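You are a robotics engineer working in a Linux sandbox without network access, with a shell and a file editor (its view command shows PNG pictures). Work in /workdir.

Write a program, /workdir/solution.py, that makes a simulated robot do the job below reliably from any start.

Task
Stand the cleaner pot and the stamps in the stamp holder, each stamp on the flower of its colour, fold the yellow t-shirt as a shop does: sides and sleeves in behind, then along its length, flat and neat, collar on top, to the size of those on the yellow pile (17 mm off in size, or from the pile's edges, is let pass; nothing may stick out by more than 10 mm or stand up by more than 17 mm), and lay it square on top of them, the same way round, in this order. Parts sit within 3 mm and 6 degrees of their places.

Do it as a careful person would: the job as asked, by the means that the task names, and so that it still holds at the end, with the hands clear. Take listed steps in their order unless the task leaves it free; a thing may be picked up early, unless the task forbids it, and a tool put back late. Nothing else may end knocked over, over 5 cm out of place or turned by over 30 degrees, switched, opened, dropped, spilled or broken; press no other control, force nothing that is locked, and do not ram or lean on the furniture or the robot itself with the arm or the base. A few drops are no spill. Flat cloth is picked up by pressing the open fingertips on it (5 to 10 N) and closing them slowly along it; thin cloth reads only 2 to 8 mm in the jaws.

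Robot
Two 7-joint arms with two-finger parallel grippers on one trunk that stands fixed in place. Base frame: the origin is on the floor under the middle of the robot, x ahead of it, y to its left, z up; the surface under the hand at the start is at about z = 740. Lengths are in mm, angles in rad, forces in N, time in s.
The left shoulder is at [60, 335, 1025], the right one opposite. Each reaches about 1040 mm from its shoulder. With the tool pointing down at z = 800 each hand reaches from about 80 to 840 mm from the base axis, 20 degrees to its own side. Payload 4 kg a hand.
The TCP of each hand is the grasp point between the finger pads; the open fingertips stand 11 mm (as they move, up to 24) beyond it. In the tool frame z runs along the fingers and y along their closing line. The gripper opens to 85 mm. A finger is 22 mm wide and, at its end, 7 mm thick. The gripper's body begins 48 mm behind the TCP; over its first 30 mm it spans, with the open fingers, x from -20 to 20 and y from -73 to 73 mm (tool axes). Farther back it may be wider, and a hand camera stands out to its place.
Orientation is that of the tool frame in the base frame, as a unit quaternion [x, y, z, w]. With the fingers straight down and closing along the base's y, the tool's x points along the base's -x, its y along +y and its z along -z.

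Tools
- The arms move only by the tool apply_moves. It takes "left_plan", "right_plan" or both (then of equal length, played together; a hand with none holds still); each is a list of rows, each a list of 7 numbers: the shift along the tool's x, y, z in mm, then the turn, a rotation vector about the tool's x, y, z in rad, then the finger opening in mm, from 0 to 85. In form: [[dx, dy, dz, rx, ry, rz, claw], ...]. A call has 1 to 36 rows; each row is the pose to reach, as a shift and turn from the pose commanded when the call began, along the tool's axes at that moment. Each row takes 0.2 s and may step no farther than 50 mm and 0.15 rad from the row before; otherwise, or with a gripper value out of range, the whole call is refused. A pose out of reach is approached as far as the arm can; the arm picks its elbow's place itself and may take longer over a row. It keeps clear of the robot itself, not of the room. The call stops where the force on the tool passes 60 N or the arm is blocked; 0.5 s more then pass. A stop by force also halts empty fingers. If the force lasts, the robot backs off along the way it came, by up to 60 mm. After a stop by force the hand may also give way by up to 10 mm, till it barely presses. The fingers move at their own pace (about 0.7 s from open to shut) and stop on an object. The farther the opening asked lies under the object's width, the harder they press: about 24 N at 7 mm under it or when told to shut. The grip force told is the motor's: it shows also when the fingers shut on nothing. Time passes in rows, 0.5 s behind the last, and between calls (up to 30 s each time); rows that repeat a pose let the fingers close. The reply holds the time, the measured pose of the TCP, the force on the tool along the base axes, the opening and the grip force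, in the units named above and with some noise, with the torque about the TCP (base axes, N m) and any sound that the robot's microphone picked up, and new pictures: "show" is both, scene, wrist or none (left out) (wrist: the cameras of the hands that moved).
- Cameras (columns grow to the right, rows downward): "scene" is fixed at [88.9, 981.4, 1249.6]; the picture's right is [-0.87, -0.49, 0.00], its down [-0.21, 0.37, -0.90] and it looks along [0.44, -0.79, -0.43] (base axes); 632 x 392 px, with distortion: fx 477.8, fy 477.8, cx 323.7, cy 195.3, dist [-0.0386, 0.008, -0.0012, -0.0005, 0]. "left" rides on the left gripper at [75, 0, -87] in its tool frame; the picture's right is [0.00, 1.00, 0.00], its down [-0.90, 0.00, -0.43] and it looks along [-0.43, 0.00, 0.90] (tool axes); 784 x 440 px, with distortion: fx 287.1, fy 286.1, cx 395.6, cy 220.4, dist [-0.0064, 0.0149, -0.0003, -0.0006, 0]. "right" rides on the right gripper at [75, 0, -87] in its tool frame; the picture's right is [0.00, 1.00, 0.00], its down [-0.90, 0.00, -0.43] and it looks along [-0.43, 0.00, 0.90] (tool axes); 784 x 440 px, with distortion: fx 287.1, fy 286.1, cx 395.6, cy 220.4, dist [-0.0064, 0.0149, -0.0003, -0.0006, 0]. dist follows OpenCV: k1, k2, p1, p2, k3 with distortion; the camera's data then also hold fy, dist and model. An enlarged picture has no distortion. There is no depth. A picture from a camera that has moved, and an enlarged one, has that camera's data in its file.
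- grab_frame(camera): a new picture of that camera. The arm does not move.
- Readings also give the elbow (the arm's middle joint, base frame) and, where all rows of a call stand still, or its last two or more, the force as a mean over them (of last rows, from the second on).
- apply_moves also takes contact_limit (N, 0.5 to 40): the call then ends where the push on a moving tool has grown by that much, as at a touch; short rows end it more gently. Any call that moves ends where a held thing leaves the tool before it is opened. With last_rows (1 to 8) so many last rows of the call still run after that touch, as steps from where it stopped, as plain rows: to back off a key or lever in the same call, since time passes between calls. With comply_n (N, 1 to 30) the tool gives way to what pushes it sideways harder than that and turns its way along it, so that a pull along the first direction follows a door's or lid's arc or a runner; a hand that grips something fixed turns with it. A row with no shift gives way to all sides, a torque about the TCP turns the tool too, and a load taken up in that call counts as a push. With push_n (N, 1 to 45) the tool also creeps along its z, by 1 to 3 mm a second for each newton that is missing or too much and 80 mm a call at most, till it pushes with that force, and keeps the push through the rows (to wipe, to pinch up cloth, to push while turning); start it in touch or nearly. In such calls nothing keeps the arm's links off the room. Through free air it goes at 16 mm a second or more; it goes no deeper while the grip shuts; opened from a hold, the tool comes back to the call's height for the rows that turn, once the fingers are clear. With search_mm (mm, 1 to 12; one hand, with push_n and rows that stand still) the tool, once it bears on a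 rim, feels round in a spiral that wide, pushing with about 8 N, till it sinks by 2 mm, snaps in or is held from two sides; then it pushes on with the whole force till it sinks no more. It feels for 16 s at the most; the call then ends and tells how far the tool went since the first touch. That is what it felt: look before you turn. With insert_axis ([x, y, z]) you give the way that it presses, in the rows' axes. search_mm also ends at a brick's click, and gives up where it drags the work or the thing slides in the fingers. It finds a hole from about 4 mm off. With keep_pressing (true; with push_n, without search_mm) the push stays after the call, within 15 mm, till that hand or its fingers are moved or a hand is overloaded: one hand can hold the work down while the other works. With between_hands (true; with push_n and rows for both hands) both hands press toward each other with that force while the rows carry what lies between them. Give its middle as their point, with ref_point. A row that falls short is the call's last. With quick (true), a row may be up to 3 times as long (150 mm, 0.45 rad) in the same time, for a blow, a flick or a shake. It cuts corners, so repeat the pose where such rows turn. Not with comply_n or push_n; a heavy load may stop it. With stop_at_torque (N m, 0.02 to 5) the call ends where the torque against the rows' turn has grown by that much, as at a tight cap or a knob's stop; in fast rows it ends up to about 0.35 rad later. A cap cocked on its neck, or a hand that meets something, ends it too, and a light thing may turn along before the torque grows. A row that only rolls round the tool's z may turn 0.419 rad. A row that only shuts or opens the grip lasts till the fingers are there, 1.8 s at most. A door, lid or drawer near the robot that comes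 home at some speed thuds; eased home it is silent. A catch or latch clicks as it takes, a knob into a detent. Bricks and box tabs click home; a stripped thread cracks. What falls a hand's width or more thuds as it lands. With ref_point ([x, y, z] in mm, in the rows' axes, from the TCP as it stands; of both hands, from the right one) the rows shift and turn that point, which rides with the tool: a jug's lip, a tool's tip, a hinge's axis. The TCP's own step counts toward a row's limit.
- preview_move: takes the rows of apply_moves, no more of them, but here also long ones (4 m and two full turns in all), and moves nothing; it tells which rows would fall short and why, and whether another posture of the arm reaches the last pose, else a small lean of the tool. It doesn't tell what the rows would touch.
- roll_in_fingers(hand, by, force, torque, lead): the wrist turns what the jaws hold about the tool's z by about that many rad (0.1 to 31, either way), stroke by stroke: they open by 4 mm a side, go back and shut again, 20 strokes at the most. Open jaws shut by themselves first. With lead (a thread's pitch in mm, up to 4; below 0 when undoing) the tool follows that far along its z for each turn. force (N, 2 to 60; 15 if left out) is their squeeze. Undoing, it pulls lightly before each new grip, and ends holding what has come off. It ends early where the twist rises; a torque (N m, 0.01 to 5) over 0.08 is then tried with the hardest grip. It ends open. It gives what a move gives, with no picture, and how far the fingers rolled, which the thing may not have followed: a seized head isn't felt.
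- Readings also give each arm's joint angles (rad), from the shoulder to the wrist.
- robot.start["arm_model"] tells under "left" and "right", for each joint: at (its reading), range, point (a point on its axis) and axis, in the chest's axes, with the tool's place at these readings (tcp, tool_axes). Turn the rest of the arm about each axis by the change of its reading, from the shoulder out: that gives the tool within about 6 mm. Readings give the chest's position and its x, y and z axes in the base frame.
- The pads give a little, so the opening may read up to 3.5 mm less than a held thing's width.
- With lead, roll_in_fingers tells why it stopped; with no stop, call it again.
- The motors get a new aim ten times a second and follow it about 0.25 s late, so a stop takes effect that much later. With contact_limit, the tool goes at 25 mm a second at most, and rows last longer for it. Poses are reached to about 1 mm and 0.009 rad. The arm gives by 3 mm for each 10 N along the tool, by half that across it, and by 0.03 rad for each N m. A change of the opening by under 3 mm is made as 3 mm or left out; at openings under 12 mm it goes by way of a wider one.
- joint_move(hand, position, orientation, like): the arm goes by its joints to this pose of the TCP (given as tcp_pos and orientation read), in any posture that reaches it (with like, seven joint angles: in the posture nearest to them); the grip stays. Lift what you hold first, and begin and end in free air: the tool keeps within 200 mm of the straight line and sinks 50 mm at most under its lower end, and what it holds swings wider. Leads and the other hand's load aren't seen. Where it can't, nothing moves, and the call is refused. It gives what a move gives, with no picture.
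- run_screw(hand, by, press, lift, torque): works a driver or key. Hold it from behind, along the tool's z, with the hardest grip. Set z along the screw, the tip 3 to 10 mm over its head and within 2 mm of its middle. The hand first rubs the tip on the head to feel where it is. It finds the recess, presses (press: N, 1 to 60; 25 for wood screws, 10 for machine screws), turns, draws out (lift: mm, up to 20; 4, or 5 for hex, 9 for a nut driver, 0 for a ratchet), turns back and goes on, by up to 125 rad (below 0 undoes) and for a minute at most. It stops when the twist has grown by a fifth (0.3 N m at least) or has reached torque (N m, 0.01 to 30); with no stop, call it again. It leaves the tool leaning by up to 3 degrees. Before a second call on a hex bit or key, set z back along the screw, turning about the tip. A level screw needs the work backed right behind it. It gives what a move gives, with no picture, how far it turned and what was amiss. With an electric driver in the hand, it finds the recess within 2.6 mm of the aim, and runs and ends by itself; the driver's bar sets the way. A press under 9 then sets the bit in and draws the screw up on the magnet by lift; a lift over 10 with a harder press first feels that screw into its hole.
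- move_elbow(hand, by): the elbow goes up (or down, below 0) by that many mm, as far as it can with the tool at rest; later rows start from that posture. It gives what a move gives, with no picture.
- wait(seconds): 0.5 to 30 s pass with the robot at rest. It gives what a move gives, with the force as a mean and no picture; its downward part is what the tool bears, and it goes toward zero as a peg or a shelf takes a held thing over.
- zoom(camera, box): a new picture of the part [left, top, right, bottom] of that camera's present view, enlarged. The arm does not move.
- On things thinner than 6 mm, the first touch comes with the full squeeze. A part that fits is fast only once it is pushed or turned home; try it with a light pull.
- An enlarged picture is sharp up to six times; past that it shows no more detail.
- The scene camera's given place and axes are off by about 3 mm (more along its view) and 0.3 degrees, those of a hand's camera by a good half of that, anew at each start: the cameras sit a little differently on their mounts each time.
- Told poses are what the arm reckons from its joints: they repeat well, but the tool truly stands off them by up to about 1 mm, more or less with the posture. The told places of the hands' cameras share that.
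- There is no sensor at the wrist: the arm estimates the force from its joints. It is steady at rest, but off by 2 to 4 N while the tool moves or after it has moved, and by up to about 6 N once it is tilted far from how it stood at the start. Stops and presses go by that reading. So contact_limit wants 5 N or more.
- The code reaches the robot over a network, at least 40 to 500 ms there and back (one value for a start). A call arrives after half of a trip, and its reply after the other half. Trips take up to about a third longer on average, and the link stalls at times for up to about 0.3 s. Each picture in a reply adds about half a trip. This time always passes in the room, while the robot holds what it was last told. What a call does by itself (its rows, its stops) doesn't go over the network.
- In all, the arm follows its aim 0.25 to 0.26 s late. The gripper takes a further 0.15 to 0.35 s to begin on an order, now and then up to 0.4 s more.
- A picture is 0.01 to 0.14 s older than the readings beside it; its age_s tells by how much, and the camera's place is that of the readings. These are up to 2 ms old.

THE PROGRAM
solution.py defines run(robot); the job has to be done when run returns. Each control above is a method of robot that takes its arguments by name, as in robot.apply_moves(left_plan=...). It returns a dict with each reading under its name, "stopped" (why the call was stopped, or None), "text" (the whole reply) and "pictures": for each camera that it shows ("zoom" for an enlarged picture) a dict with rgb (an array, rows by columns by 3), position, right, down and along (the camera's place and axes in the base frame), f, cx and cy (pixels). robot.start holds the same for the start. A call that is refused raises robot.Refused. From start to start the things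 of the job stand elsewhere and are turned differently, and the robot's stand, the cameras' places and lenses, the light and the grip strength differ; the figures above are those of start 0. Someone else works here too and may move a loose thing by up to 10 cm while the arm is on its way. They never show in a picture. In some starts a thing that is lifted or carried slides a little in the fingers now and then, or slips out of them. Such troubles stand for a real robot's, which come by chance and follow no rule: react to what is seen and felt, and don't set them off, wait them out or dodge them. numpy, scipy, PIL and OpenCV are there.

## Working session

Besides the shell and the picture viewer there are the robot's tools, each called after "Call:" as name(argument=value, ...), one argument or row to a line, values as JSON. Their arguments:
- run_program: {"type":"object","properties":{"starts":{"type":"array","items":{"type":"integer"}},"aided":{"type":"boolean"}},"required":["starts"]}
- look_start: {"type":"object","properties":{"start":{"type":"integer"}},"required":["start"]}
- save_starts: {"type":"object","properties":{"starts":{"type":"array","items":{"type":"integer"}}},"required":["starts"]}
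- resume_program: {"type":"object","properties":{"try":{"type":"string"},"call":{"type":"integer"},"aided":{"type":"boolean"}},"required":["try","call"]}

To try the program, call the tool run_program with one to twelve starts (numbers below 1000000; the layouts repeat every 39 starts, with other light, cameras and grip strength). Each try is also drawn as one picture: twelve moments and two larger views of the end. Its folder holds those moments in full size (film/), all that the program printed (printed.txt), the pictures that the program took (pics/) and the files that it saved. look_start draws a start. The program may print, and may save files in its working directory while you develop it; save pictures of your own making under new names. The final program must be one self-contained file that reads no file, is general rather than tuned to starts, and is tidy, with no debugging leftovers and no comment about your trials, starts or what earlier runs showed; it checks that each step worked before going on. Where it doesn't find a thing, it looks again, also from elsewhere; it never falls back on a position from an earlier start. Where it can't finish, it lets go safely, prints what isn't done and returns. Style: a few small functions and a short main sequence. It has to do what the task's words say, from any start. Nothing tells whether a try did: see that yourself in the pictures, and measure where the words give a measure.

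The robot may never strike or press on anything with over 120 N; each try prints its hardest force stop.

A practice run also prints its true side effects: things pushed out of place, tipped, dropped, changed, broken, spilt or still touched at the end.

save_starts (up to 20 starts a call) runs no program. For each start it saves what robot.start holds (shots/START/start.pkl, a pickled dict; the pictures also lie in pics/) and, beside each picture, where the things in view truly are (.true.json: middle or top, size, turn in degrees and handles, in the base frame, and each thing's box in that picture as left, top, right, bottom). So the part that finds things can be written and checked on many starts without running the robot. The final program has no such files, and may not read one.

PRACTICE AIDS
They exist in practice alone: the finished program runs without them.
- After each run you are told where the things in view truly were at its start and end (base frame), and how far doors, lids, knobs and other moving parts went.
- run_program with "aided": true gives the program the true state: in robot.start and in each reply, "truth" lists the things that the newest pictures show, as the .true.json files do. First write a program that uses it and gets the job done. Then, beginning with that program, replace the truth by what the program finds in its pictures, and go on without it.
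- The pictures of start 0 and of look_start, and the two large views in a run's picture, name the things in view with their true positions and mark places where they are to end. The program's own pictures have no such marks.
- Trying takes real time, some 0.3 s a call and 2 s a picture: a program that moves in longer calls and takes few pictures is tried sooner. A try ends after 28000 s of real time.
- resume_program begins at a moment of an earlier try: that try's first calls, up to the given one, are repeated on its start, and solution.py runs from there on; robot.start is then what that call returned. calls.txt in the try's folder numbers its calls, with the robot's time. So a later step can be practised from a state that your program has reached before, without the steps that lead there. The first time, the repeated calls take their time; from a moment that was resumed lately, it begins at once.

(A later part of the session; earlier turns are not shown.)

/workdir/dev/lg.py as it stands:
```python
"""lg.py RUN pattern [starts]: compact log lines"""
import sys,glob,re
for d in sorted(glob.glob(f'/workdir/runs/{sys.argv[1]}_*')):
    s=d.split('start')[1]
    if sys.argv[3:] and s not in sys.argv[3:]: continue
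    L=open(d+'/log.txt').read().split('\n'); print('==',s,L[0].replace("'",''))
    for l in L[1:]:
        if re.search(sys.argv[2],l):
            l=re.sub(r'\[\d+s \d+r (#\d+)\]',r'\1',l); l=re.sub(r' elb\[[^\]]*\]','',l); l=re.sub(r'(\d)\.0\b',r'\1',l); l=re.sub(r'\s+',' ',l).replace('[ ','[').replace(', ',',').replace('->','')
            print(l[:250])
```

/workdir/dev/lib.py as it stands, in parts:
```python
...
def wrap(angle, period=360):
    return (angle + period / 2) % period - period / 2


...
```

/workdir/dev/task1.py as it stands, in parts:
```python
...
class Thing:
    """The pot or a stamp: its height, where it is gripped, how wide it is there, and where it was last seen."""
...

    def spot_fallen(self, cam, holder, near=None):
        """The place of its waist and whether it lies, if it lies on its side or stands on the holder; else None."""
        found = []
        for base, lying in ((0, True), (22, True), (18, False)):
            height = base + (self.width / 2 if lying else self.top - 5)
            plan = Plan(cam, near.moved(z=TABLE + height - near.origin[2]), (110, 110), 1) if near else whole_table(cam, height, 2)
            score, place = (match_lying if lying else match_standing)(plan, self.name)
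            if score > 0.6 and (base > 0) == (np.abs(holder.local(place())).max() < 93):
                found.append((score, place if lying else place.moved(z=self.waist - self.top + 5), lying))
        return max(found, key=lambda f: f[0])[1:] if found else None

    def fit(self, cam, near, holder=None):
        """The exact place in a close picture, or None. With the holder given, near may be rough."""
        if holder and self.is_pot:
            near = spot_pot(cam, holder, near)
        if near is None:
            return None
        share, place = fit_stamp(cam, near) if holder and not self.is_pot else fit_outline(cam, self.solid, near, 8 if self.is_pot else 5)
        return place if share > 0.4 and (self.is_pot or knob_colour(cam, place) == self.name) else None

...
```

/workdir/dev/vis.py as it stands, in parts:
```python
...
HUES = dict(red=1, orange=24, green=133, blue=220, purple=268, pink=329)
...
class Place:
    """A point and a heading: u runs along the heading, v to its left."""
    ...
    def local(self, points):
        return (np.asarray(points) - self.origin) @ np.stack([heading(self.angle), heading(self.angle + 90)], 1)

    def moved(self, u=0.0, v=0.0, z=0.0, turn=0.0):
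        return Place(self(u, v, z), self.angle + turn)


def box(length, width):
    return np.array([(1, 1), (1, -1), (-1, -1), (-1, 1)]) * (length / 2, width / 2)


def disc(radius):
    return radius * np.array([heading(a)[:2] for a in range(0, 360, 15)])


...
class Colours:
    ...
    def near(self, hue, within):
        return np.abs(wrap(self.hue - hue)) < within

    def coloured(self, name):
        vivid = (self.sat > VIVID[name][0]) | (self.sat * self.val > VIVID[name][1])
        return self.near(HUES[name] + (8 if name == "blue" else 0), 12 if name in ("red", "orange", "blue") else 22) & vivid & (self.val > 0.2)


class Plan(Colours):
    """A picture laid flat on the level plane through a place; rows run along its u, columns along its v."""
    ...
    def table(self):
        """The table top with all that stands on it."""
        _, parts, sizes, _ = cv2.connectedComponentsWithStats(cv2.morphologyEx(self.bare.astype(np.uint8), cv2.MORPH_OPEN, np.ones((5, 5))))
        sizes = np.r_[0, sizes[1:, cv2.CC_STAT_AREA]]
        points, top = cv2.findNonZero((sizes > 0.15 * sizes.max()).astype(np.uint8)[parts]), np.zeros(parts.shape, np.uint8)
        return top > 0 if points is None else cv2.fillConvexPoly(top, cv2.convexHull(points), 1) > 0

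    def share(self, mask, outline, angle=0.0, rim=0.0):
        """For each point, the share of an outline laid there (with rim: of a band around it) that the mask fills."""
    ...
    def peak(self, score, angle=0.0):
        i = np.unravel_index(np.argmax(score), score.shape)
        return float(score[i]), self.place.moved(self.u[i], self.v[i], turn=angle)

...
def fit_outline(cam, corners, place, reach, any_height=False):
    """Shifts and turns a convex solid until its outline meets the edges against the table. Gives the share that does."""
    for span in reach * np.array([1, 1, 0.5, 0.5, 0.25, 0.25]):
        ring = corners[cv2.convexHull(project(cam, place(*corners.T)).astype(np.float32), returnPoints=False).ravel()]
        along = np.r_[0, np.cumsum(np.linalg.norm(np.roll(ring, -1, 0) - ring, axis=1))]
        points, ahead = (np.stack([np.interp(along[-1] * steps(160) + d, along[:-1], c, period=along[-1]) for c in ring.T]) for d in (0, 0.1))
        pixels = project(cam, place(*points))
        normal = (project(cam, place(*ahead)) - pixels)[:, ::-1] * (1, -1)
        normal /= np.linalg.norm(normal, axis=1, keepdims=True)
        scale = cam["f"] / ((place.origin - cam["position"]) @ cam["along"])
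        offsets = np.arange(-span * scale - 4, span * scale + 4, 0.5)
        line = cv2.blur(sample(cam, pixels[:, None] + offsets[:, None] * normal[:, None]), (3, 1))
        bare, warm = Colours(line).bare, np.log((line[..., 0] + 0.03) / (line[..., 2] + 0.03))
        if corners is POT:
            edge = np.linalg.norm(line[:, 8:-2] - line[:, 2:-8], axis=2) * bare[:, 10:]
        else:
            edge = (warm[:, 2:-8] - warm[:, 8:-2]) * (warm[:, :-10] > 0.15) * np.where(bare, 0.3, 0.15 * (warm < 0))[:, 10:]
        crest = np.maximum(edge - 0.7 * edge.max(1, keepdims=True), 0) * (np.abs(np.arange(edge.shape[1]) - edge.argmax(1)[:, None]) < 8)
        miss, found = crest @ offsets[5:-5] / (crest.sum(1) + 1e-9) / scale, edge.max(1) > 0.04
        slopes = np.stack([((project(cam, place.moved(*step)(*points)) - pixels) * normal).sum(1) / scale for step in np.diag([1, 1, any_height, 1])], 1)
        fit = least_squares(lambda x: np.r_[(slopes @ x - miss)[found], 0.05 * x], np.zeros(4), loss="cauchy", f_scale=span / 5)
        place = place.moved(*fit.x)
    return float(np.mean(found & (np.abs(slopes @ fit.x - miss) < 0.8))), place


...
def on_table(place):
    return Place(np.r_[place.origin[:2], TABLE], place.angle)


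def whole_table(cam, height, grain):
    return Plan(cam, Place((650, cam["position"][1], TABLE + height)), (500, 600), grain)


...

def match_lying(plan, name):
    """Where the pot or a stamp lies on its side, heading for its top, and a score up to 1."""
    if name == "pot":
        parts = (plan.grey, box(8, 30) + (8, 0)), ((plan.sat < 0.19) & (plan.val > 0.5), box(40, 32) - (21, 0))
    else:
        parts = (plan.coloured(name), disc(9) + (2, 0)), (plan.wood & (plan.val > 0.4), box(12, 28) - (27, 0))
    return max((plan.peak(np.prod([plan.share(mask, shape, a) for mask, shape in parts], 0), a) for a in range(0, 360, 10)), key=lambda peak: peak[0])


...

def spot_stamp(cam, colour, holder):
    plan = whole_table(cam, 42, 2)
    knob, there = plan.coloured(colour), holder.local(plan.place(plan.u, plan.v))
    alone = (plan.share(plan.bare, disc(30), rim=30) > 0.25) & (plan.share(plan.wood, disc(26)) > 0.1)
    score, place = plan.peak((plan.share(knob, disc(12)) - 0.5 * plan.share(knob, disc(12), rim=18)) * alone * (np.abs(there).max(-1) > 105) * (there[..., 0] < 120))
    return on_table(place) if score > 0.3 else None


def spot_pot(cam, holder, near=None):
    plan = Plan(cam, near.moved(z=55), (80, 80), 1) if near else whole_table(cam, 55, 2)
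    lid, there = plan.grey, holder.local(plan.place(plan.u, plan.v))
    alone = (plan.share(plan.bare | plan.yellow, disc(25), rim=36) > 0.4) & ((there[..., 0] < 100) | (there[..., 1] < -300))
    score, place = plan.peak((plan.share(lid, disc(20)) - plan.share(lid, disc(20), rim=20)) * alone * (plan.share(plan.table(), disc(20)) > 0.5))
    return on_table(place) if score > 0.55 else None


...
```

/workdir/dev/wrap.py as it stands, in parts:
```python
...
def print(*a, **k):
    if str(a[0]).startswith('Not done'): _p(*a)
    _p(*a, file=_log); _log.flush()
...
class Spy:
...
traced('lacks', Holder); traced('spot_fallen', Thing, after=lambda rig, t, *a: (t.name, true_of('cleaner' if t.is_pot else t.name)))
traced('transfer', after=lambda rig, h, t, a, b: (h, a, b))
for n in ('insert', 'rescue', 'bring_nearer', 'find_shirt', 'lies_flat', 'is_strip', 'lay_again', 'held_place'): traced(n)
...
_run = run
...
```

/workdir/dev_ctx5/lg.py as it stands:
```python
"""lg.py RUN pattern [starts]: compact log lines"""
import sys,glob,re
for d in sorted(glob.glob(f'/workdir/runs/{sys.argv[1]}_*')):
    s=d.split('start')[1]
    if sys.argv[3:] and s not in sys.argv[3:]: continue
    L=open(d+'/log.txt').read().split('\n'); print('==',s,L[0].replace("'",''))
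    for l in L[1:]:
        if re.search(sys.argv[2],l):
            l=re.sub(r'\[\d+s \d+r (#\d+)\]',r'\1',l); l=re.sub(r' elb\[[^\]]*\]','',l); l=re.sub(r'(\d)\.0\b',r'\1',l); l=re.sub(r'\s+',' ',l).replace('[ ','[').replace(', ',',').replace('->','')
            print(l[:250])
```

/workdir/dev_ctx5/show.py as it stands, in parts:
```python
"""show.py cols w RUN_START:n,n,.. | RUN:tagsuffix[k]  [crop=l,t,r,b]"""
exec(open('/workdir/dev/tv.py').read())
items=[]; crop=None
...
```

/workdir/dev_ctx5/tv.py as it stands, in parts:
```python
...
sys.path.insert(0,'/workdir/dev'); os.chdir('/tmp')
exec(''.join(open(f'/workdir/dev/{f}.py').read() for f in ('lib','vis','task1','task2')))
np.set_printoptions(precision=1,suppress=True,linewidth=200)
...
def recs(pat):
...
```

Call:
run_program(
  starts=[235,237,238,240,242,243,244,245],
  aided=true,
)

```text
start 235: the program crashed; ended at 191 s after 103 calls; force stops 0; side effects: none; picture: runs/020_start235/film.png
truly, at the start (base frame, mm): red fabric stamp middle [552.0, 621.0, 764.0], turned -97.0 degrees; blue fabric stamp middle [535.0, 309.0, 764.0], turned -13.0 degrees; green fabric stamp middle [416.0, 479.0, 764.0], turned 108.0 degrees; purple fabric stamp middle [510.0, 553.0, 764.0], turned 53.0 degrees; pink fabric stamp middle [425.0, 325.0, 764.0], turned -80.0 degrees; orange fabric stamp middle [439.0, 386.0, 764.0], turned -85.0 degrees; cleaner pot middle [807.0, -294.0, 769.0], turned 95.0 degrees; yellow t-shirt middle [626.0, 51.0, 742.0], its own corners (two of the hem, then the upper outer ends) [[371.0, 179.0, 742.0], [423.0, -150.0, 742.0], [779.0, -181.0, 743.0], [700.0, 318.0, 743.0]], the middle of its top edge [826.0, 83.0, 742.0], 100% lying open; stamp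 holder middle [671.0, 450.0, 751.0], turned -90.0 degrees; folded yellow t-shirt middle [558.0, -306.0, 771.0], turned -108.0 degrees
truly, at the end (base frame, mm): red fabric stamp middle [552.0, 621.0, 764.0], turned -97.0 degrees; blue fabric stamp middle [535.0, 309.0, 764.0], turned -13.0 degrees; green fabric stamp middle [416.0, 479.0, 764.0], turned 108.0 degrees; purple fabric stamp middle [671.0, 508.0, 777.0], turned 90.0 degrees; pink fabric stamp middle [548.0, 476.0, 764.0], turned 110.0 degrees; orange fabric stamp middle [439.0, 386.0, 764.0], turned -85.0 degrees; cleaner pot middle [734.0, 449.0, 782.0], turned 165.0 degrees; yellow t-shirt middle [626.0, 51.0, 742.0], its own corners (two of the hem, then the upper outer ends) [[371.0, 179.0, 742.0], [423.0, -150.0, 742.0], [779.0, -181.0, 743.0], [700.0, 318.0, 743.0]], the middle of its top edge [826.0, 83.0, 742.0], 100% lying open; stamp holder middle [671.0, 450.0, 751.0], turned -90.0 degrees; folded yellow t-shirt middle [558.0, -304.0, 771.0], turned -109.0 degrees; folded yellow t-shirt middle [552.0, -312.0, 750.0], turned -111.0 degrees; leaflet middle [933.0, 400.0, 873.0], turned -95.0 degrees
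Traceback (most recent call last):
  File "solution.py", line 1153, in run
    _run(Spy(robot))
    ~~~~^^^^^^^^^^^^
  File "solution.py", line 1043, in run
    fold_shirt(rig, fill_holder(rig))
                    ~~~~~~~~~~~^^^^^
  File "solution.py", line 800, in fill_holder
    thing.place = advance(rig, thing, holder)
                  ~~~~~~~^^^^^^^^^^^^^^^^^^^^
  File "solution.py", line 789, in advance
    return None if insert(rig, thing, holder) else rescue(rig, min(away, key=away.get), thing, holder.place)
                                                   ~~~~~~^^^^^^^^^^^^^^^^^^^^^^^^^^^^^^^^^^^^^^^^^^^^^^^^^^^
  File "solution.py", line 1076, in g
    r = f(*a, **k); rig = G['rig']
  File "solution.py", line 779, in rescue
    return room if transfer(rig, hand, thing, start, end) and (not lying or transfer(rig, hand, thing, again, upright)) else None
                   ~~~~~~~~^^^^^^^^^^^^^^^^^^^^^^^^^^^^^^
  File "solution.py", line 1077, in g
    print(f"[{rig.read['time']:.0f}s {time.time()-T0:.0f}r #{G['n']}] {name}", short(a) if args else '', '->', short(r), after(rig, *a) if after else '')
                                                                                                                         ~~~~~^^^^^^^^^
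TypeError: <lambda>() takes 5 positional arguments but 6 were given

start 237: the program crashed; ended at 128 s after 59 calls; force stops 0; side effects: stamp set leaflet is still touched; picture: runs/020_start237/film.png
truly, at the start (base frame, mm): red fabric stamp middle [386.0, 388.0, 764.0], turned -47.0 degrees; blue fabric stamp middle [375.0, 150.0, 764.0], turned -99.0 degrees; green fabric stamp middle [383.0, 327.0, 764.0], turned -172.0 degrees; purple fabric stamp middle [469.0, 428.0, 764.0], turned -92.0 degrees; pink fabric stamp middle [495.0, 108.0, 764.0], turned -91.0 degrees; orange fabric stamp middle [398.0, 213.0, 764.0], turned -67.0 degrees; cleaner pot middle [784.0, -455.0, 769.0], turned -42.0 degrees; yellow t-shirt middle [576.0, -99.0, 742.0], its own corners (two of the hem, then the upper outer ends) [[321.0, 29.0, 742.0], [373.0, -300.0, 742.0], [729.0, -330.0, 743.0], [650.0, 168.0, 743.0]], the middle of its top edge [776.0, -67.0, 742.0], 100% lying open; stamp holder middle [621.0, 300.0, 751.0], turned -90.0 degrees; leaflet middle [911.0, 314.0, 873.0], turned -96.0 degrees
truly, at the end (base frame, mm): red fabric stamp middle [386.0, 388.0, 764.0], turned -47.0 degrees; blue fabric stamp middle [375.0, 150.0, 764.0], turned -99.0 degrees; green fabric stamp middle [383.0, 327.0, 764.0], turned -172.0 degrees; purple fabric stamp middle [469.0, 428.0, 764.0], turned -92.0 degrees; pink fabric stamp middle [495.0, 108.0, 764.0], turned -91.0 degrees; orange fabric stamp middle [398.0, 213.0, 764.0], turned -67.0 degrees; cleaner pot middle [545.0, -355.0, 760.0], turned 28.0 degrees; yellow t-shirt middle [576.0, -99.0, 742.0], its own corners (two of the hem, then the upper outer ends) [[321.0, 29.0, 742.0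], [373.0, -300.0, 742.0], [729.0, -330.0, 743.0], [650.0, 168.0, 743.0]], the middle of its top edge [776.0, -67.0, 742.0], 100% lying open; leaflet middle [984.0, 288.0, 879.0], turned -90.0 degrees; folded yellow t-shirt middle [495.0, -541.0, 771.0], turned -67.0 degrees; folded yellow t-shirt middle [497.0, -550.0, 750.0], turned -69.0 degrees; stamp holder middle [621.0, 300.0, 751.0], turned -90.0 degrees; thread spool middle [965.0, 600.0, 761.0], turned -110.0 degrees
Traceback (most recent call last):
  File "solution.py", line 1153, in run
    _run(Spy(robot))
    ~~~~^^^^^^^^^^^^
  File "solution.py", line 1043, in run
    fold_shirt(rig, fill_holder(rig))
                    ~~~~~~~~~~~^^^^^
  File "solution.py", line 800, in fill_holder
    thing.place = advance(rig, thing, holder)
                  ~~~~~~~^^^^^^^^^^^^^^^^^^^^
  File "solution.py", line 789, in advance
    return None if insert(rig, thing, holder) else rescue(rig, min(away, key=away.get), thing, holder.place)
                                                   ~~~~~~^^^^^^^^^^^^^^^^^^^^^^^^^^^^^^^^^^^^^^^^^^^^^^^^^^^
  File "solution.py", line 1076, in g
    r = f(*a, **k); rig = G['rig']
  File "solution.py", line 779, in rescue
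    return room if transfer(rig, hand, thing, start, end) and (not lying or transfer(rig, hand, thing, again, upright)) else None
                   ~~~~~~~~^^^^^^^^^^^^^^^^^^^^^^^^^^^^^^
  File "solution.py", line 1077, in g
    print(f"[{rig.read['time']:.0f}s {time.time()-T0:.0f}r #{G['n']}] {name}", short(a) if args else '', '->', short(r), after(rig, *a) if after else '')
                                                                                                                         ~~~~~^^^^^^^^^
TypeError: <lambda>() takes 5 positional arguments but 6 were given

start 238: the program crashed; ended at 141 s after 61 calls; force stops 0; side effects: stamp set leaflet is still touched; picture: runs/020_start238/film.png
truly, at the start (base frame, mm): red fabric stamp middle [401.0, 403.0, 764.0], turned -86.0 degrees; blue fabric stamp middle [425.0, 159.0, 764.0], turned -100.0 degrees; green fabric stamp middle [417.0, 335.0, 764.0], turned -52.0 degrees; purple fabric stamp middle [488.0, 391.0, 764.0], turned -159.0 degrees; pink fabric stamp middle [427.0, 251.0, 764.0], turned 51.0 degrees; orange fabric stamp middle [535.0, 279.0, 764.0], turned -125.0 degrees; cleaner pot middle [792.0, -491.0, 769.0], turned -177.0 degrees; yellow t-shirt middle [626.0, -99.0, 742.0], its own corners (two of the hem, then the upper outer ends) [[371.0, 29.0, 742.0], [423.0, -300.0, 742.0], [779.0, -331.0, 743.0], [700.0, 168.0, 743.0]], the middle of its top edge [826.0, -67.0, 742.0], 100% lying open; stamp holder middle [671.0, 300.0, 751.0], turned -90.0 degrees
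truly, at the end (base frame, mm): red fabric stamp middle [401.0, 403.0, 764.0], turned -86.0 degrees; blue fabric stamp middle [425.0, 159.0, 764.0], turned -100.0 degrees; green fabric stamp middle [417.0, 335.0, 764.0], turned -52.0 degrees; purple fabric stamp middle [488.0, 391.0, 764.0], turned -159.0 degrees; pink fabric stamp middle [427.0, 251.0, 764.0], turned 51.0 degrees; orange fabric stamp middle [535.0, 279.0, 764.0], turned -125.0 degrees; cleaner pot middle [532.0, 24.0, 772.0], turned -138.0 degrees; yellow t-shirt middle [626.0, -99.0, 742.0], its own corners (two of the hem, then the upper outer ends) [[371.0, 29.0, 742.0], [423.0, -300.0, 742.0], [779.0, -331.0, 743.0], [700.0, 168.0, 743.0]], the middle of its top edge [826.0, -67.0, 742.0], 100% lying open; leaflet middle [1020.0, 352.0, 873.0], turned -89.0 degrees; stamp holder middle [671.0, 300.0, 751.0], turned -90.0 degrees; folded yellow t-shirt middle [575.0, -456.0, 771.0], turned -90.0 degrees; folded yellow t-shirt middle [574.0, -465.0, 750.0], turned -93.0 degrees
Traceback (most recent call last):
  File "solution.py", line 1153, in run
    _run(Spy(robot))
    ~~~~^^^^^^^^^^^^
  File "solution.py", line 1043, in run
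    fold_shirt(rig, fill_holder(rig))
                    ~~~~~~~~~~~^^^^^
  File "solution.py", line 800, in fill_holder
    thing.place = advance(rig, thing, holder)
                  ~~~~~~~^^^^^^^^^^^^^^^^^^^^
  File "solution.py", line 789, in advance
    return None if insert(rig, thing, holder) else rescue(rig, min(away, key=away.get), thing, holder.place)
                                                   ~~~~~~^^^^^^^^^^^^^^^^^^^^^^^^^^^^^^^^^^^^^^^^^^^^^^^^^^^
  File "solution.py", line 1076, in g
    r = f(*a, **k); rig = G['rig']
  File "solution.py", line 779, in rescue
    return room if transfer(rig, hand, thing, start, end) and (not lying or transfer(rig, hand, thing, again, upright)) else None
                   ~~~~~~~~^^^^^^^^^^^^^^^^^^^^^^^^^^^^^^
  File "solution.py", line 1077, in g
    print(f"[{rig.read['time']:.0f}s {time.time()-T0:.0f}r #{G['n']}] {name}", short(a) if args else '', '->', short(r), after(rig, *a) if after else '')
                                                                                                                         ~~~~~^^^^^^^^^
TypeError: <lambda>() takes 5 positional arguments but 6 were given

start 240: the program ran to its end; ended at 335 s after 141 calls; force stops 0; side effects: none; picture: runs/020_start240/film.png
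truly, at the start (base frame, mm): red fabric stamp middle [352.0, 396.0, 764.0], turned -97.0 degrees; blue fabric stamp middle [451.0, 151.0, 764.0], turned -98.0 degrees; green fabric stamp middle [356.0, 333.0, 764.0], turned -43.0 degrees; purple fabric stamp middle [451.0, 404.0, 764.0], turned -104.0 degrees; pink fabric stamp middle [384.0, 230.0, 764.0], turned -79.0 degrees; orange fabric stamp middle [446.0, 334.0, 764.0], turned -118.0 degrees; cleaner pot middle [739.0, -493.0, 769.0], turned -120.0 degrees; yellow t-shirt middle [576.0, -99.0, 742.0], its own corners (two of the hem, then the upper outer ends) [[321.0, 29.0, 742.0], [373.0, -300.0, 742.0], [729.0, -330.0, 743.0], [650.0, 168.0, 743.0]], the middle of its top edge [776.0, -67.0, 742.0], 100% lying open; stamp holder middle [621.0, 300.0, 751.0], turned -90.0 degrees; leaflet middle [898.0, 253.0, 873.0], turned -79.0 degrees
truly, at the end (base frame, mm): red fabric stamp middle [352.0, 396.0, 764.0], turned -97.0 degrees; blue fabric stamp middle [451.0, 151.0, 764.0], turned -98.0 degrees; green fabric stamp middle [356.0, 333.0, 764.0], turned -43.0 degrees; purple fabric stamp middle [451.0, 404.0, 764.0], turned -104.0 degrees; pink fabric stamp middle [384.0, 230.0, 764.0], turned -79.0 degrees; orange fabric stamp middle [446.0, 334.0, 764.0], turned -118.0 degrees; cleaner pot middle [423.0, 12.0, 772.0], turned -60.0 degrees; yellow t-shirt middle [576.0, -99.0, 742.0], its own corners (two of the hem, then the upper outer ends) [[322.0, 29.0, 742.0], [373.0, -300.0, 742.0], [729.0, -331.0, 743.0], [650.0, 168.0, 743.0]], the middle of its top edge [776.0, -67.0, 742.0], 100% lying open; folded yellow t-shirt middle [512.0, -522.0, 771.0], turned -76.0 degrees; folded yellow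 t-shirt middle [514.0, -524.0, 750.0], turned -78.0 degrees; stamp holder middle [621.0, 300.0, 751.0], turned -90.0 degrees
Not done: the cleaner pot is not in the holder

start 242: the program crashed; ended at 119 s after 55 calls; force stops 0; side effects: none; picture: runs/020_start242/film.png
truly, at the start (base frame, mm): red fabric stamp middle [445.0, 577.0, 764.0], turned -95.0 degrees; blue fabric stamp middle [391.0, 245.0, 764.0], turned -133.0 degrees; green fabric stamp middle [346.0, 413.0, 764.0], turned -51.0 degrees; purple fabric stamp middle [433.0, 495.0, 764.0], turned -89.0 degrees; pink fabric stamp middle [393.0, 314.0, 764.0], turned -69.0 degrees; orange fabric stamp middle [326.0, 301.0, 764.0], turned -8.0 degrees; cleaner pot middle [791.0, -247.0, 769.0], turned -76.0 degrees; yellow t-shirt middle [526.0, 1.0, 742.0], its own corners (two of the hem, then the upper outer ends) [[271.0, 129.0, 742.0], [323.0, -200.0, 742.0], [679.0, -230.0, 743.0], [600.0, 268.0, 743.0]], the middle of its top edge [726.0, 33.0, 742.0], 100% lying open; stamp holder middle [571.0, 400.0, 751.0], turned -90.0 degrees; folded yellow t-shirt middle [415.0, -313.0, 771.0], turned -89.0 degrees; folded yellow t-shirt middle [414.0, -322.0, 750.0], turned -92.0 degrees; leaflet middle [839.0, 390.0, 873.0], turned -89.0 degrees
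truly, at the end (base frame, mm): red fabric stamp middle [445.0, 577.0, 764.0], turned -95.0 degrees; blue fabric stamp middle [391.0, 245.0, 764.0], turned -133.0 degrees; green fabric stamp middle [346.0, 413.0, 764.0], turned -51.0 degrees; purple fabric stamp middle [433.0, 495.0, 764.0], turned -89.0 degrees; pink fabric stamp middle [393.0, 314.0, 764.0], turned -69.0 degrees; orange fabric stamp middle [326.0, 301.0, 764.0], turned -8.0 degrees; cleaner pot middle [554.0, -555.0, 760.0], turned 165.0 degrees; yellow t-shirt middle [526.0, 1.0, 742.0], its own corners (two of the hem, then the upper outer ends) [[271.0, 129.0, 742.0], [323.0, -200.0, 742.0], [679.0, -230.0, 743.0], [600.0, 268.0, 743.0]], the middle of its top edge [726.0, 33.0, 742.0], 100% lying open; folded yellow t-shirt middle [415.0, -313.0, 771.0], turned -89.0 degrees; folded yellow t-shirt middle [414.0, -322.0, 750.0], turned -92.0 degrees; stamp holder middle [571.0, 400.0, 751.0], turned -90.0 degrees; tall glass middle [913.0, -699.0, 815.0], turned -70.0 degrees; art brush middle [922.0, -681.0, 864.0], turned 25.0 degrees; art brush middle [926.0, -716.0, 866.0], turned -52.0 degrees; art brush middle [933.0, -707.0, 866.0], turned -20.0 degrees
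Traceback (most recent call last):
  File "solution.py", line 1153, in run
    _run(Spy(robot))
    ~~~~^^^^^^^^^^^^
  File "solution.py", line 1043, in run
    fold_shirt(rig, fill_holder(rig))
                    ~~~~~~~~~~~^^^^^
  File "solution.py", line 800, in fill_holder
    thing.place = advance(rig, thing, holder)
                  ~~~~~~~^^^^^^^^^^^^^^^^^^^^
  File "solution.py", line 788, in advance
    return bring_nearer(rig, thing, holder) or rescue(rig, "right", thing, holder.place)
                                               ~~~~~~^^^^^^^^^^^^^^^^^^^^^^^^^^^^^^^^^^^
  File "solution.py", line 1076, in g
    r = f(*a, **k); rig = G['rig']
  File "solution.py", line 779, in rescue
    return room if transfer(rig, hand, thing, start, end) and (not lying or transfer(rig, hand, thing, again, upright)) else None
                   ~~~~~~~~^^^^^^^^^^^^^^^^^^^^^^^^^^^^^^
  File "solution.py", line 1077, in g
    print(f"[{rig.read['time']:.0f}s {time.time()-T0:.0f}r #{G['n']}] {name}", short(a) if args else '', '->', short(r), after(rig, *a) if after else '')
                                                                                                                         ~~~~~^^^^^^^^^
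TypeError: <lambda>() takes 5 positional arguments but 6 were given

start 243: the program ran to its end; ended at 252 s after 120 calls; force stops 0; side effects: none; picture: runs/020_start243/film.png
truly, at the start (base frame, mm): red fabric stamp middle [433.0, 594.0, 764.0], turned -115.0 degrees; blue fabric stamp middle [475.0, 264.0, 764.0], turned -114.0 degrees; green fabric stamp middle [403.0, 470.0, 764.0], turned -24.0 degrees; purple fabric stamp middle [491.0, 566.0, 764.0], turned -96.0 degrees; pink fabric stamp middle [384.0, 315.0, 764.0], turned -96.0 degrees; orange fabric stamp middle [414.0, 384.0, 764.0], turned -4.0 degrees; cleaner pot middle [656.0, -252.0, 769.0], turned 79.0 degrees; yellow t-shirt middle [569.0, 41.0, 742.0], its own corners (two of the hem, then the upper outer ends) [[314.0, 168.0, 742.0], [367.0, -160.0, 742.0], [723.0, -190.0, 743.0], [642.0, 308.0, 743.0]], the middle of its top edge [769.0, 73.0, 742.0], 100% lying open; stamp holder middle [621.0, 450.0, 751.0], turned -90.0 degrees; folded yellow t-shirt middle [455.0, -300.0, 771.0], turned -90.0 degrees
truly, at the end (base frame, mm): red fabric stamp middle [433.0, 594.0, 764.0], turned -115.0 degrees; blue fabric stamp middle [475.0, 264.0, 764.0], turned -114.0 degrees; green fabric stamp middle [403.0, 470.0, 764.0], turned -24.0 degrees; purple fabric stamp middle [491.0, 566.0, 764.0], turned -96.0 degrees; pink fabric stamp middle [384.0, 315.0, 764.0], turned -96.0 degrees; orange fabric stamp middle [414.0, 384.0, 764.0], turned -4.0 degrees; cleaner pot middle [679.0, 235.0, 771.0], turned 110.0 degrees; yellow t-shirt middle [569.0, 41.0, 742.0], its own corners (two of the hem, then the upper outer ends) [[314.0, 168.0, 742.0], [367.0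, -160.0, 742.0], [723.0, -190.0, 743.0], [643.0, 308.0, 743.0]], the middle of its top edge [769.0, 73.0, 742.0], 100% lying open; stamp holder middle [621.0, 450.0, 751.0], turned -90.0 degrees; folded yellow t-shirt middle [455.0, -300.0, 771.0], turned -90.0 degrees; folded yellow t-shirt middle [454.0, -309.0, 750.0], turned -92.0 degrees
Not done: the cleaner pot is not in the holder

start 244: the program ran to its end; ended at 231 s after 120 calls; force stops 0; side effects: none; picture: runs/020_start244/film.png
truly, at the start (base frame, mm): red fabric stamp middle [376.0, 505.0, 764.0], turned -51.0 degrees; blue fabric stamp middle [411.0, 181.0, 764.0], turned 60.0 degrees; green fabric stamp middle [346.0, 387.0, 764.0], turned -67.0 degrees; purple fabric stamp middle [523.0, 484.0, 764.0], turned -75.0 degrees; pink fabric stamp middle [323.0, 141.0, 764.0], turned -59.0 degrees; orange fabric stamp middle [403.0, 274.0, 764.0], turned -74.0 degrees; cleaner pot middle [567.0, -309.0, 769.0], turned 175.0 degrees; yellow t-shirt middle [526.0, -49.0, 742.0], its own corners (two of the hem, then the upper outer ends) [[271.0, 79.0, 742.0], [323.0, -250.0, 742.0], [679.0, -280.0, 743.0], [600.0, 218.0, 743.0]], the middle of its top edge [726.0, -17.0, 742.0], 100% lying open; stamp holder middle [571.0, 350.0, 751.0], turned -90.0 degrees; leaflet middle [848.0, 291.0, 873.0], turned -87.0 degrees
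truly, at the end (base frame, mm): red fabric stamp middle [376.0, 505.0, 764.0], turned -51.0 degrees; blue fabric stamp middle [411.0, 181.0, 764.0], turned 60.0 degrees; green fabric stamp middle [346.0, 387.0, 764.0], turned -67.0 degrees; purple fabric stamp middle [523.0, 484.0, 764.0], turned -75.0 degrees; pink fabric stamp middle [323.0, 141.0, 764.0], turned -59.0 degrees; orange fabric stamp middle [403.0, 274.0, 764.0], turned -74.0 degrees; cleaner pot middle [611.0, 76.0, 772.0], turned -157.0 degrees; yellow t-shirt middle [526.0, -49.0, 742.0], its own corners (two of the hem, then the upper outer ends) [[271.0, 79.0, 742.0], [323.0, -250.0, 742.0], [679.0, -280.0, 743.0], [600.0, 218.0, 743.0]], the middle of its top edge [726.0, -17.0, 742.0], 100% lying open; folded yellow t-shirt middle [475.0, -477.0, 771.0], turned -98.0 degrees; folded yellow t-shirt middle [472.0, -490.0, 750.0], turned -101.0 degrees; stamp holder middle [571.0, 350.0, 751.0], turned -90.0 degrees
Not done: the cleaner pot is not in the holder

start 245: the program crashed; ended at 95 s after 49 calls; force stops 0; side effects: none; picture: runs/020_start245/film.png
truly, at the start (base frame, mm): red fabric stamp middle [349.0, 375.0, 764.0], turned -81.0 degrees; blue fabric stamp middle [471.0, 157.0, 764.0], turned -85.0 degrees; green fabric stamp middle [455.0, 217.0, 764.0], turned -21.0 degrees; purple fabric stamp middle [525.0, 432.0, 764.0], turned -116.0 degrees; pink fabric stamp middle [360.0, 231.0, 764.0], turned -72.0 degrees; orange fabric stamp middle [427.0, 297.0, 764.0], turned -138.0 degrees; cleaner pot middle [694.0, -467.0, 769.0], turned 31.0 degrees; yellow t-shirt middle [576.0, -99.0, 742.0], its own corners (two of the hem, then the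 upper outer ends) [[321.0, 29.0, 742.0], [373.0, -300.0, 742.0], [729.0, -330.0, 743.0], [650.0, 168.0, 743.0]], the middle of its top edge [776.0, -67.0, 742.0], 100% lying open; stamp holder middle [621.0, 300.0, 751.0], turned -90.0 degrees; folded yellow t-shirt middle [499.0, -545.0, 771.0], turned -112.0 degrees; folded yellow t-shirt middle [493.0, -548.0, 750.0], turned -115.0 degrees; leaflet middle [898.0, 305.0, 873.0], turned -98.0 degrees
truly, at the end (base frame, mm): red fabric stamp middle [349.0, 375.0, 764.0], turned -81.0 degrees; blue fabric stamp middle [471.0, 157.0, 764.0], turned -85.0 degrees; green fabric stamp middle [455.0, 217.0, 764.0], turned -21.0 degrees; purple fabric stamp middle [525.0, 432.0, 764.0], turned -116.0 degrees; pink fabric stamp middle [360.0, 231.0, 764.0], turned -72.0 degrees; orange fabric stamp middle [427.0, 297.0, 764.0], turned -138.0 degrees; cleaner pot middle [572.0, -129.0, 762.0], turned 114.0 degrees; yellow t-shirt middle [576.0, -99.0, 742.0], its own corners (two of the hem, then the upper outer ends) [[321.0, 29.0, 742.0], [373.0, -300.0, 742.0], [729.0, -330.0, 743.0], [650.0, 168.0, 743.0]], the middle of its top edge [776.0, -67.0, 742.0], 100% lying open; leaflet middle [974.0, 288.0, 873.0], turned -90.0 degrees; folded yellow t-shirt middle [499.0, -545.0, 771.0], turned -112.0 degrees; folded yellow t-shirt middle [493.0, -548.0, 750.0], turned -115.0 degrees; stamp holder middle [621.0, 300.0, 751.0], turned -90.0 degrees
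Traceback (most recent call last):
  File "solution.py", line 1153, in run
    _run(Spy(robot))
    ~~~~^^^^^^^^^^^^
  File "solution.py", line 1043, in run
    fold_shirt(rig, fill_holder(rig))
                    ~~~~~~~~~~~^^^^^
  File "solution.py", line 800, in fill_holder
    thing.place = advance(rig, thing, holder)
                  ~~~~~~~^^^^^^^^^^^^^^^^^^^^
  File "solution.py", line 789, in advance
    return None if insert(rig, thing, holder) else rescue(rig, min(away, key=away.get), thing, holder.place)
                                                   ~~~~~~^^^^^^^^^^^^^^^^^^^^^^^^^^^^^^^^^^^^^^^^^^^^^^^^^^^
  File "solution.py", line 1076, in g
    r = f(*a, **k); rig = G['rig']
  File "solution.py", line 779, in rescue
    return room if transfer(rig, hand, thing, start, end) and (not lying or transfer(rig, hand, thing, again, upright)) else None
                   ~~~~~~~~^^^^^^^^^^^^^^^^^^^^^^^^^^^^^^
  File "solution.py", line 1077, in g
    print(f"[{rig.read['time']:.0f}s {time.time()-T0:.0f}r #{G['n']}] {name}", short(a) if args else '', '->', short(r), after(rig, *a) if after else '')
                                                                                                                         ~~~~~^^^^^^^^^
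TypeError: <lambda>() takes 5 positional arguments but 6 were given
```

```bash
cd /workdir && python3 dev/lg.py 020 'DROP|spot_fallen|rescue|!!' 235 237 238 242 245 | cut -c1-170; python3 dev/lg.py 020 'lacks' 235 | cut -c1-170
```

```text
== 235 layout 1 {wipe2: 24, drops: 0.45}
DROP pot [679.5 -220.6 851.1 27.9 25.3 190.9 0. ]
#29 spot_fallen  None ('pot',[[685,-231,769],118,0])
#29 rescue  None 
DROP pink [566.6 396.6 850. -16.6 -36.1 184. 0. ]
#93 spot_fallen  (P(512,468.1,752,220) True) ('pink',[[522,475,755],132,99])
#95 spot_fallen  (P(515.1,470.7,752,220) True) ('pink',[[522,475,755],132,99])
 !! #102 apply_moves advance/rescue/transfer stopped in row 2 (left hand): the held thing left the tool; the commanded pose is now the measured one [] [270,481,1357.1] [1
== 237 layout 3 {wipe2: 24, drops: 0.45}
DROP pot [585. -401.6 850. 4.7 16.6 204.3 0. ]
#29 spot_fallen  None ('pot',[[545,-355,760],28,90])
#29 rescue  None 
#35 spot_fallen  (P(852,127.7,760,160) True) ('pot',[[545,-355,760],28,90])
#40 spot_fallen  None ('pot',[[545,-355,760],28,90])
#40 rescue  None 
#45 spot_fallen  (P(886,150,760,100) True) ('pot',[[545,-355,760],28,90])
#50 spot_fallen  (P(899.3,172.6,760,180) True) ('pot',[[545,-355,760],28,90])
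#52 spot_fallen  (P(956.3,248.6,760,340) True) ('pot',[[545,-355,760],28,90])
 !! #56 apply_moves advance/rescue/transfer stopped in row 2 (left hand): the arm was blocked; the commanded pose is now the measured one [] [459.1,320,1159] [129,-477.1,
== 238 layout 4 {wipe2: 24, drops: 0.45}
DROP pot [530.6 29.1 850. -9.6 34.3 218.6 0. ]
#29 spot_fallen  None ('pot',[[532,24,772],-138,1])
#29 rescue  None 
#35 spot_fallen  (P(942,153.4,760,90) True) ('pot',[[532,24,772],-138,1])
#41 spot_fallen  None ('pot',[[532,24,772],-138,1])
#41 rescue  None 
#47 spot_fallen  (P(864,137.4,760,290) True) ('pot',[[532,24,772],-138,1])
#52 spot_fallen  (P(917.1,152.5,760,370) True) ('pot',[[532,24,772],-138,1])
#54 spot_fallen  (P(954.4,188.5,760,490) True) ('pot',[[532,24,772],-138,1])
== 242 layout 8 {wipe2: 24, drops: 0.45}
DROP pot [528.6 -377.6 850.6 19.4 37.3 201.6 0. ]
#29 spot_fallen  None ('pot',[[573,-383,760],-114,90])
#29 rescue  None 
#35 spot_fallen  (P(588,-384.9,760,340) True) ('pot',[[573,-383,760],-114,90])
#41 spot_fallen  (P(586,-387.4,760,340) True) ('pot',[[573,-383,760],-114,90])
#43 spot_fallen  (P(587,-387.7,760,690) True) ('pot',[[573,-383,760],-114,90])
== 245 layout 11 {wipe2: 24, drops: 0.45}
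DROP pot [516.7 -155.4 850. 10.4 4.8 204.5 0. ]
#29 spot_fallen  None ('pot',[[572,-129,762],114,90])
#29 rescue  None 
#35 spot_fallen  (P(896,113.6,760,90) True) ('pot',[[572,-129,762],114,90])
#40 spot_fallen  (P(956,182.6,760,350) True) ('pot',[[572,-129,762],114,90])
#42 spot_fallen  (P(912.3,251.2,760,550) True) ('pot',[[572,-129,762],114,90])
== 235 layout 1 {wipe2: 24, drops: 0.45}
#10 lacks  (pot purple pink orange red blue green) 
#32 lacks  (pot purple pink orange red blue green) 
#52 lacks  (purple pink orange red blue green) 
#70 lacks  (pink orange red blue green) 
#87 lacks  (pink orange red blue green) 
```

```bash
cd /workdir && python3 - <<'E'
p='dev/vis.py'; s=open(p).read()
a=s.index('def match_lying('); b=s.index('def spot_stamp(')
s=s[:a]+'''def clear_of_leaflet(plan, holder):
    there = holder.local(plan.place(plan.u, plan.v))
    return (there[..., 0] < 100) | (there[..., 1] < -300)


def match_lying(plan, name, where):
    """Where the pot or a stamp lies on its side, heading for its top, and a score up to 1."""
    if name == "pot":
        white = (plan.sat < 0.19) & (plan.val > 0.5)
        parts = (plan.grey, box(8, 30) + (8, 0), 0), (white, box(40, 32) - (21, 0), 0), (~white, box(58, 42) - (15, 0), 24)
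    else:
        parts = (plan.coloured(name), disc(9) + (2, 0), 0), (plan.wood & (plan.val > 0.4), box(12, 28) - (27, 0), 0)
    peaks = (plan.peak(np.prod([plan.share(mask, shape, a, rim) for mask, shape, rim in parts], 0) * where, a) for a in range(-180, 180, 10))
    return max(peaks, key=lambda peak: peak[0])


def match_standing(plan, name, where=1):
    """Where the lid of the pot or the knob of a stamp shows from above, and a score up to 1."""
    top, shape = (plan.grey, disc(19)) if name == "pot" else (plan.coloured(name), disc(11))
    foot = 1 if name == "pot" else plan.share(plan.wood & (plan.val > 0.4), disc(22)) > 0.2
    return plan.peak((plan.share(top, shape) - 0.5 * plan.share(top, shape, rim=12)) * foot * where)


'''+s[b:]
s=s.replace("""    lid, there = plan.grey, holder.local(plan.place(plan.u, plan.v))
    alone = (plan.share(plan.bare | plan.yellow, disc(25), rim=36) > 0.4) & ((there[..., 0] < 100) | (there[..., 1] < -300))
    score, place = plan.peak((plan.share(lid, disc(20)) - plan.share(lid, disc(20), rim=20)) * alone * (plan.share(plan.table(), disc(20)) > 0.5))""",
"""    alone = (plan.share(plan.bare | plan.yellow, disc(25), rim=36) > 0.4) & clear_of_leaflet(plan, holder) & (plan.share(plan.table(), disc(20)) > 0.5)
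    score, place = plan.peak((plan.share(plan.grey, disc(20)) - plan.share(plan.grey, disc(20), rim=20)) * alone)""")
s=s.replace("""        bare, warm = Colours(line).bare, np.log""","""        colours, warm = Colours(line), np.log""").replace("axis=2) * bare[:, 10:]","axis=2) * (colours.bare | colours.yellow)[:, 10:]").replace("np.where(bare, 0.3","np.where(colours.bare, 0.3")
open(p,'w').write(s)
p='dev/task1.py'; s=open(p).read()
a=s.index('    def spot_fallen('); b=s.index('    def fit(self')
s=s[:a]+'''    def spot_fallen(self, cam, holder, near=None):
        """The place of its waist and whether it lies, if it lies on its side or stands on the holder or the t-shirt; else None."""
        found = []
        for base, lying in ((0, True), (22, True), (3, False), (18, False)):
            height = base + (self.width / 2 if lying else self.top - 5)
            plan = Plan(cam, on_table(near).moved(z=height, turn=-near.angle), (110, 110), 1) if near else whole_table(cam, height, 2)
            on_holder = np.abs(holder.local(plan.place(plan.u, plan.v))).max(-1) < 93
            beside = plan.share(plan.bare | plan.yellow if lying else plan.yellow, disc(30), rim=36) > 0.3
            score, place = (match_lying if lying else match_standing)(plan, self.name, on_holder if base > 10 else ~on_holder & beside & clear_of_leaflet(plan, holder))
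            found.append((score, place if lying else place.moved(z=self.waist - self.top + 5), lying))
        score, place, lying = max(found, key=lambda f: f[0])
        return (place, lying) if score > 0.6 else None

'''+s[b:]
open(p,'w').write(s)
p='dev/wrap.py'; s=open(p).read()
s=s.replace("after=lambda rig, h, t, a, b: (h, a, b))","after=lambda rig, r, h, t, a, b: (h, a, b))")
s=s.replace("    _run(Spy(robot))\n","""    try: _run(Spy(robot))
    except Exception: import traceback; print(traceback.format_exc()); _p('CRASH', traceback.format_exc()[-200:]); return
""")
open(p,'w').write(s)
E
cat > dev/ev1.py <<'E'
"""ev1.py PAT every: scores of spot_fallen against the truth"""
exec(open('/workdir/dev/tv.py').read().replace("''.join(open(f'/workdir/dev/{f}.py').read() for f in ('lib','vis','task1','task2'))","''.join(open(f'/workdir/dev/{f}.py').read() for f in ('lib','vis','task1','task2')).replace('return (place, lying) if score > 0.6 else None','return score, place, lying')"))
H={}; k=0; bad=[]; seen={}
for d,r in recs(sys.argv[1]):
    if 'holder' in r['T']: H[d]=Place(r['T']['holder']['centre'],0)
    if d not in H or 'dist' not in r['cam'] or r['tag']=='snap' or not r['tag'].endswith(('search','rescue')): continue
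    k+=1
    for name in ['pot']+list(HUES):
        t=r['T'].get('cleaner' if name=='pot' else name); lying=t and t['tilt']>60; odd=t and (lying or t['centre'][2] not in((769,782) if name=='pot' else(764,777)))
        if odd: seen[d,name,r['tag'][-6:]]=seen.get((d,name,r['tag'][-6:]),0)+1
        if not(odd and seen[d,name,r['tag'][-6:]]<3) and (k%int(sys.argv[2]) or (name!='pot' and hash((k,name))%3)): continue
        s,p,l=Thing(name).spot_fallen(r['cam'],H[d]); off=np.linalg.norm(p.origin[:2]-t['centre'][:2]) if t else 999
        if odd or (s>0.45 and off>40): print(d[-3:],r['n'],r['tag'][-6:],name,'ODD' if odd else 'FP',f'{s:.2f}',p.origin.round(),p.angle,l,t and (t['centre'],t['tilt']))
E
time python3 dev/ev1.py '020_*' 6 | cut -c1-150
```

```text
235 72 search orange FP 0.93 [ 516. -235.  778.] 0.0 False ([439.0, 386.0, 764.0], 0)
235 72 search pink FP 0.98 [648.  79. 778.] 0.0 False ([425.0, 325.0, 764.0], 0)
235 89 search pink ODD 1.00 [514. 471. 752.] -140.0 True ([522.0, 475.0, 755.0], 99)
235 93 rescue pink ODD 1.00 [512. 469. 752.] -140.0 True ([522.0, 475.0, 755.0], 99)
235 95 rescue pink ODD 1.00 [514. 468. 752.] -150.0 True ([522.0, 475.0, 755.0], 99)
235 97 search pink ODD 0.99 [656.  69. 752.] -90.0 True ([522.0, 475.0, 755.0], 99)
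237 15 search pot FP 0.46 [316. -34. 787.] 0.0 False ([784.0, -455.0, 769.0], 0)
237 15 search pink FP 1.00 [ 428. -586.  752.] -80.0 True ([495.0, 108.0, 764.0], 0)
237 29 rescue pot ODD 0.52 [ 568. -363.  760.] 20.0 True ([545.0, -355.0, 760.0], 90)
237 35 search pot ODD 0.85 [ 542. -338.  760.] 110.0 True ([545.0, -355.0, 760.0], 90)
237 40 rescue pot ODD 0.12 [652. 208. 802.] 0.0 False ([545.0, -355.0, 760.0], 90)
237 45 search pot ODD 0.87 [ 538. -340.  760.] 120.0 True ([545.0, -355.0, 760.0], 90)
237 52 rescue pot ODD 0.00 [698. 209. 802.] 0.0 False ([545.0, -355.0, 760.0], 90)
238 29 rescue pot ODD 0.07 [ 666. -541.  787.] 0.0 False ([532.0, 24.0, 772.0], 1)
238 35 search pot ODD 0.24 [ 906. -903.  760.] -180.0 True ([532.0, 24.0, 772.0], 1)
238 37 search pot ODD 0.94 [534.  22. 787.] 0.0 False ([532.0, 24.0, 772.0], 1)
238 41 rescue pot ODD 0.00 [ 842. -114.  760.] 130.0 True ([532.0, 24.0, 772.0], 1)
240 13 search pot FP 0.61 [ 614. -891.  760.] 0.0 True ([739.0, -493.0, 769.0], 0)
240 13 search red FP 0.66 [638. -77. 752.] -40.0 True ([352.0, 396.0, 764.0], 0)
240 13 search purple FP 0.73 [574. -69. 752.] -150.0 True ([451.0, 404.0, 764.0], 0)
240 29 rescue pot ODD 0.12 [ 660. -876.  760.] -30.0 True ([423.0, 12.0, 772.0], 1)
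240 35 search pot ODD 0.59 [ 610. -892.  760.] 0.0 True ([423.0, 12.0, 772.0], 1)
240 37 search pot ODD 0.90 [420.  14. 787.] 0.0 False ([423.0, 12.0, 772.0], 1)
240 41 rescue pot ODD 0.05 [ 730. -909.  760.] -10.0 True ([423.0, 12.0, 772.0], 1)
240 47 search pot ODD 0.63 [ 614. -890.  760.] 0.0 True ([423.0, 12.0, 772.0], 1)
240 47 search orange FP 0.87 [614. -72. 778.] 0.0 False ([446.0, 334.0, 764.0], 0)
240 47 search green FP 0.61 [558. 224. 774.] -180.0 True ([356.0, 333.0, 764.0], 0)
240 47 search pink FP 0.98 [602. -90. 752.] -100.0 True ([384.0, 230.0, 764.0], 0)
240 71 search pot ODD 0.60 [ 610. -892.  760.] 0.0 True ([423.0, 12.0, 772.0], 1)
240 71 search green FP 0.66 [558. 224. 774.] -180.0 True ([356.0, 333.0, 764.0], 0)
240 71 search pink FP 0.97 [606. -90. 752.] -90.0 True ([384.0, 230.0, 764.0], 0)
240 95 search pot ODD 0.59 [ 612. -891.  760.] 0.0 True ([423.0, 12.0, 772.0], 1)
240 119 search pot ODD 0.63 [ 612. -891.  760.] 0.0 True ([423.0, 12.0, 772.0], 1)
240 119 search orange FP 0.86 [614. -73. 778.] 0.0 False ([446.0, 334.0, 764.0], 0)
240 119 search purple FP 0.75 [574. -69. 752.] -150.0 True ([451.0, 404.0, 764.0], 0)
242 13 search orange FP 0.91 [568.  18. 778.] 0.0 False ([326.0, 301.0, 764.0], 0)
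242 13 search purple FP 0.77 [528.  26. 752.] -150.0 True ([433.0, 495.0, 764.0], 0)
242 29 rescue pot ODD 0.05 [748. -80. 787.] 0.0 False ([573.0, -383.0, 760.0], 90)
242 35 search pot ODD 0.96 [ 588. -385.  760.] -20.0 True ([573.0, -383.0, 760.0], 90)
242 37 search pot ODD 0.88 [ 552. -371.  760.] 160.0 True ([573.0, -383.0, 760.0], 90)
242 41 rescue pot ODD 0.98 [ 588. -385.  760.] -20.0 True ([573.0, -383.0, 760.0], 90)
242 43 rescue pot ODD 0.99 [ 586. -388.  760.] -20.0 True ([573.0, -383.0, 760.0], 90)
243 32 search pot ODD 0.64 [682. 230. 787.] 0.0 False ([679.0, 235.0, 771.0], 3)
243 37 rescue pot ODD 0.93 [682. 236. 787.] 0.0 False ([679.0, 235.0, 771.0], 3)
243 42 search pot ODD 0.60 [682. 228. 787.] 0.0 False ([679.0, 235.0, 771.0], 3)
243 47 rescue pot ODD 0.93 [682. 236. 787.] 0.0 False ([679.0, 235.0, 771.0], 3)
243 47 rescue orange FP 0.94 [614. 108. 778.] 0.0 False ([414.0, 384.0, 764.0], 0)
243 47 rescue pink FP 0.98 [602.  56. 752.] -90.0 True ([384.0, 315.0, 764.0], 0)
243 77 rescue pot ODD 0.94 [680. 237. 787.] 0.0 False ([679.0, 235.0, 771.0], 3)
243 77 rescue red FP 0.73 [646.  79. 778.] 0.0 False ([433.0, 594.0, 764.0], 0)
243 77 rescue purple FP 0.78 [572.  77. 752.] -150.0 True ([491.0, 566.0, 764.0], 0)
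243 107 rescue pot ODD 0.92 [680. 236. 787.] 0.0 False ([679.0, 235.0, 771.0], 3)
243 107 rescue orange FP 0.94 [614. 108. 778.] 0.0 False ([414.0, 384.0, 764.0], 0)
243 107 rescue pink FP 0.98 [602.  56. 752.] -90.0 True ([384.0, 315.0, 764.0], 0)
244 32 search pot ODD 0.93 [614.  80. 787.] 0.0 False ([611.0, 76.0, 772.0], 0)
244 37 rescue pot ODD 0.96 [612.  76. 787.] 0.0 False ([611.0, 76.0, 772.0], 0)
244 42 search pot ODD 0.94 [614.  81. 787.] 0.0 False ([611.0, 76.0, 772.0], 0)
244 42 search orange FP 0.90 [572. -25. 778.] 0.0 False ([403.0, 274.0, 764.0], 0)
244 42 search purple FP 0.84 [532. -19. 752.] -150.0 True ([523.0, 484.0, 764.0], 0)
244 42 search pink FP 1.00 [ 400. -465.  752.] -110.0 True ([323.0, 141.0, 764.0], 0)
244 47 rescue pot ODD 0.95 [612.  78. 787.] 0.0 False ([611.0, 76.0, 772.0], 0)
244 72 search pot ODD 0.93 [614.  81. 787.] 0.0 False ([611.0, 76.0, 772.0], 0)
244 102 search pot ODD 0.92 [614.  81. 787.] 0.0 False ([611.0, 76.0, 772.0], 0)
244 102 search pink FP 1.00 [ 400. -465.  752.] -110.0 True ([323.0, 141.0, 764.0], 0)
245 29 rescue pot ODD 0.30 [ 602. -157.  787.] 0.0 False ([572.0, -129.0, 762.0], 90)
245 29 rescue red FP 0.73 [ 652. -145.  778.] 0.0 False ([349.0, 375.0, 764.0], 0)
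245 35 search pot ODD 0.93 [ 584. -122.  760.] 20.0 True ([572.0, -129.0, 762.0], 90)
245 40 rescue pot ODD 0.04 [712. 208. 802.] 0.0 False ([572.0, -129.0, 762.0], 90)
245 44 search pot ODD 0.15 [540. 257. 802.] 0.0 False ([572.0, -129.0, 762.0], 90)
real	3m4.496s
user	3m3.614s
sys	0m1.380s
```

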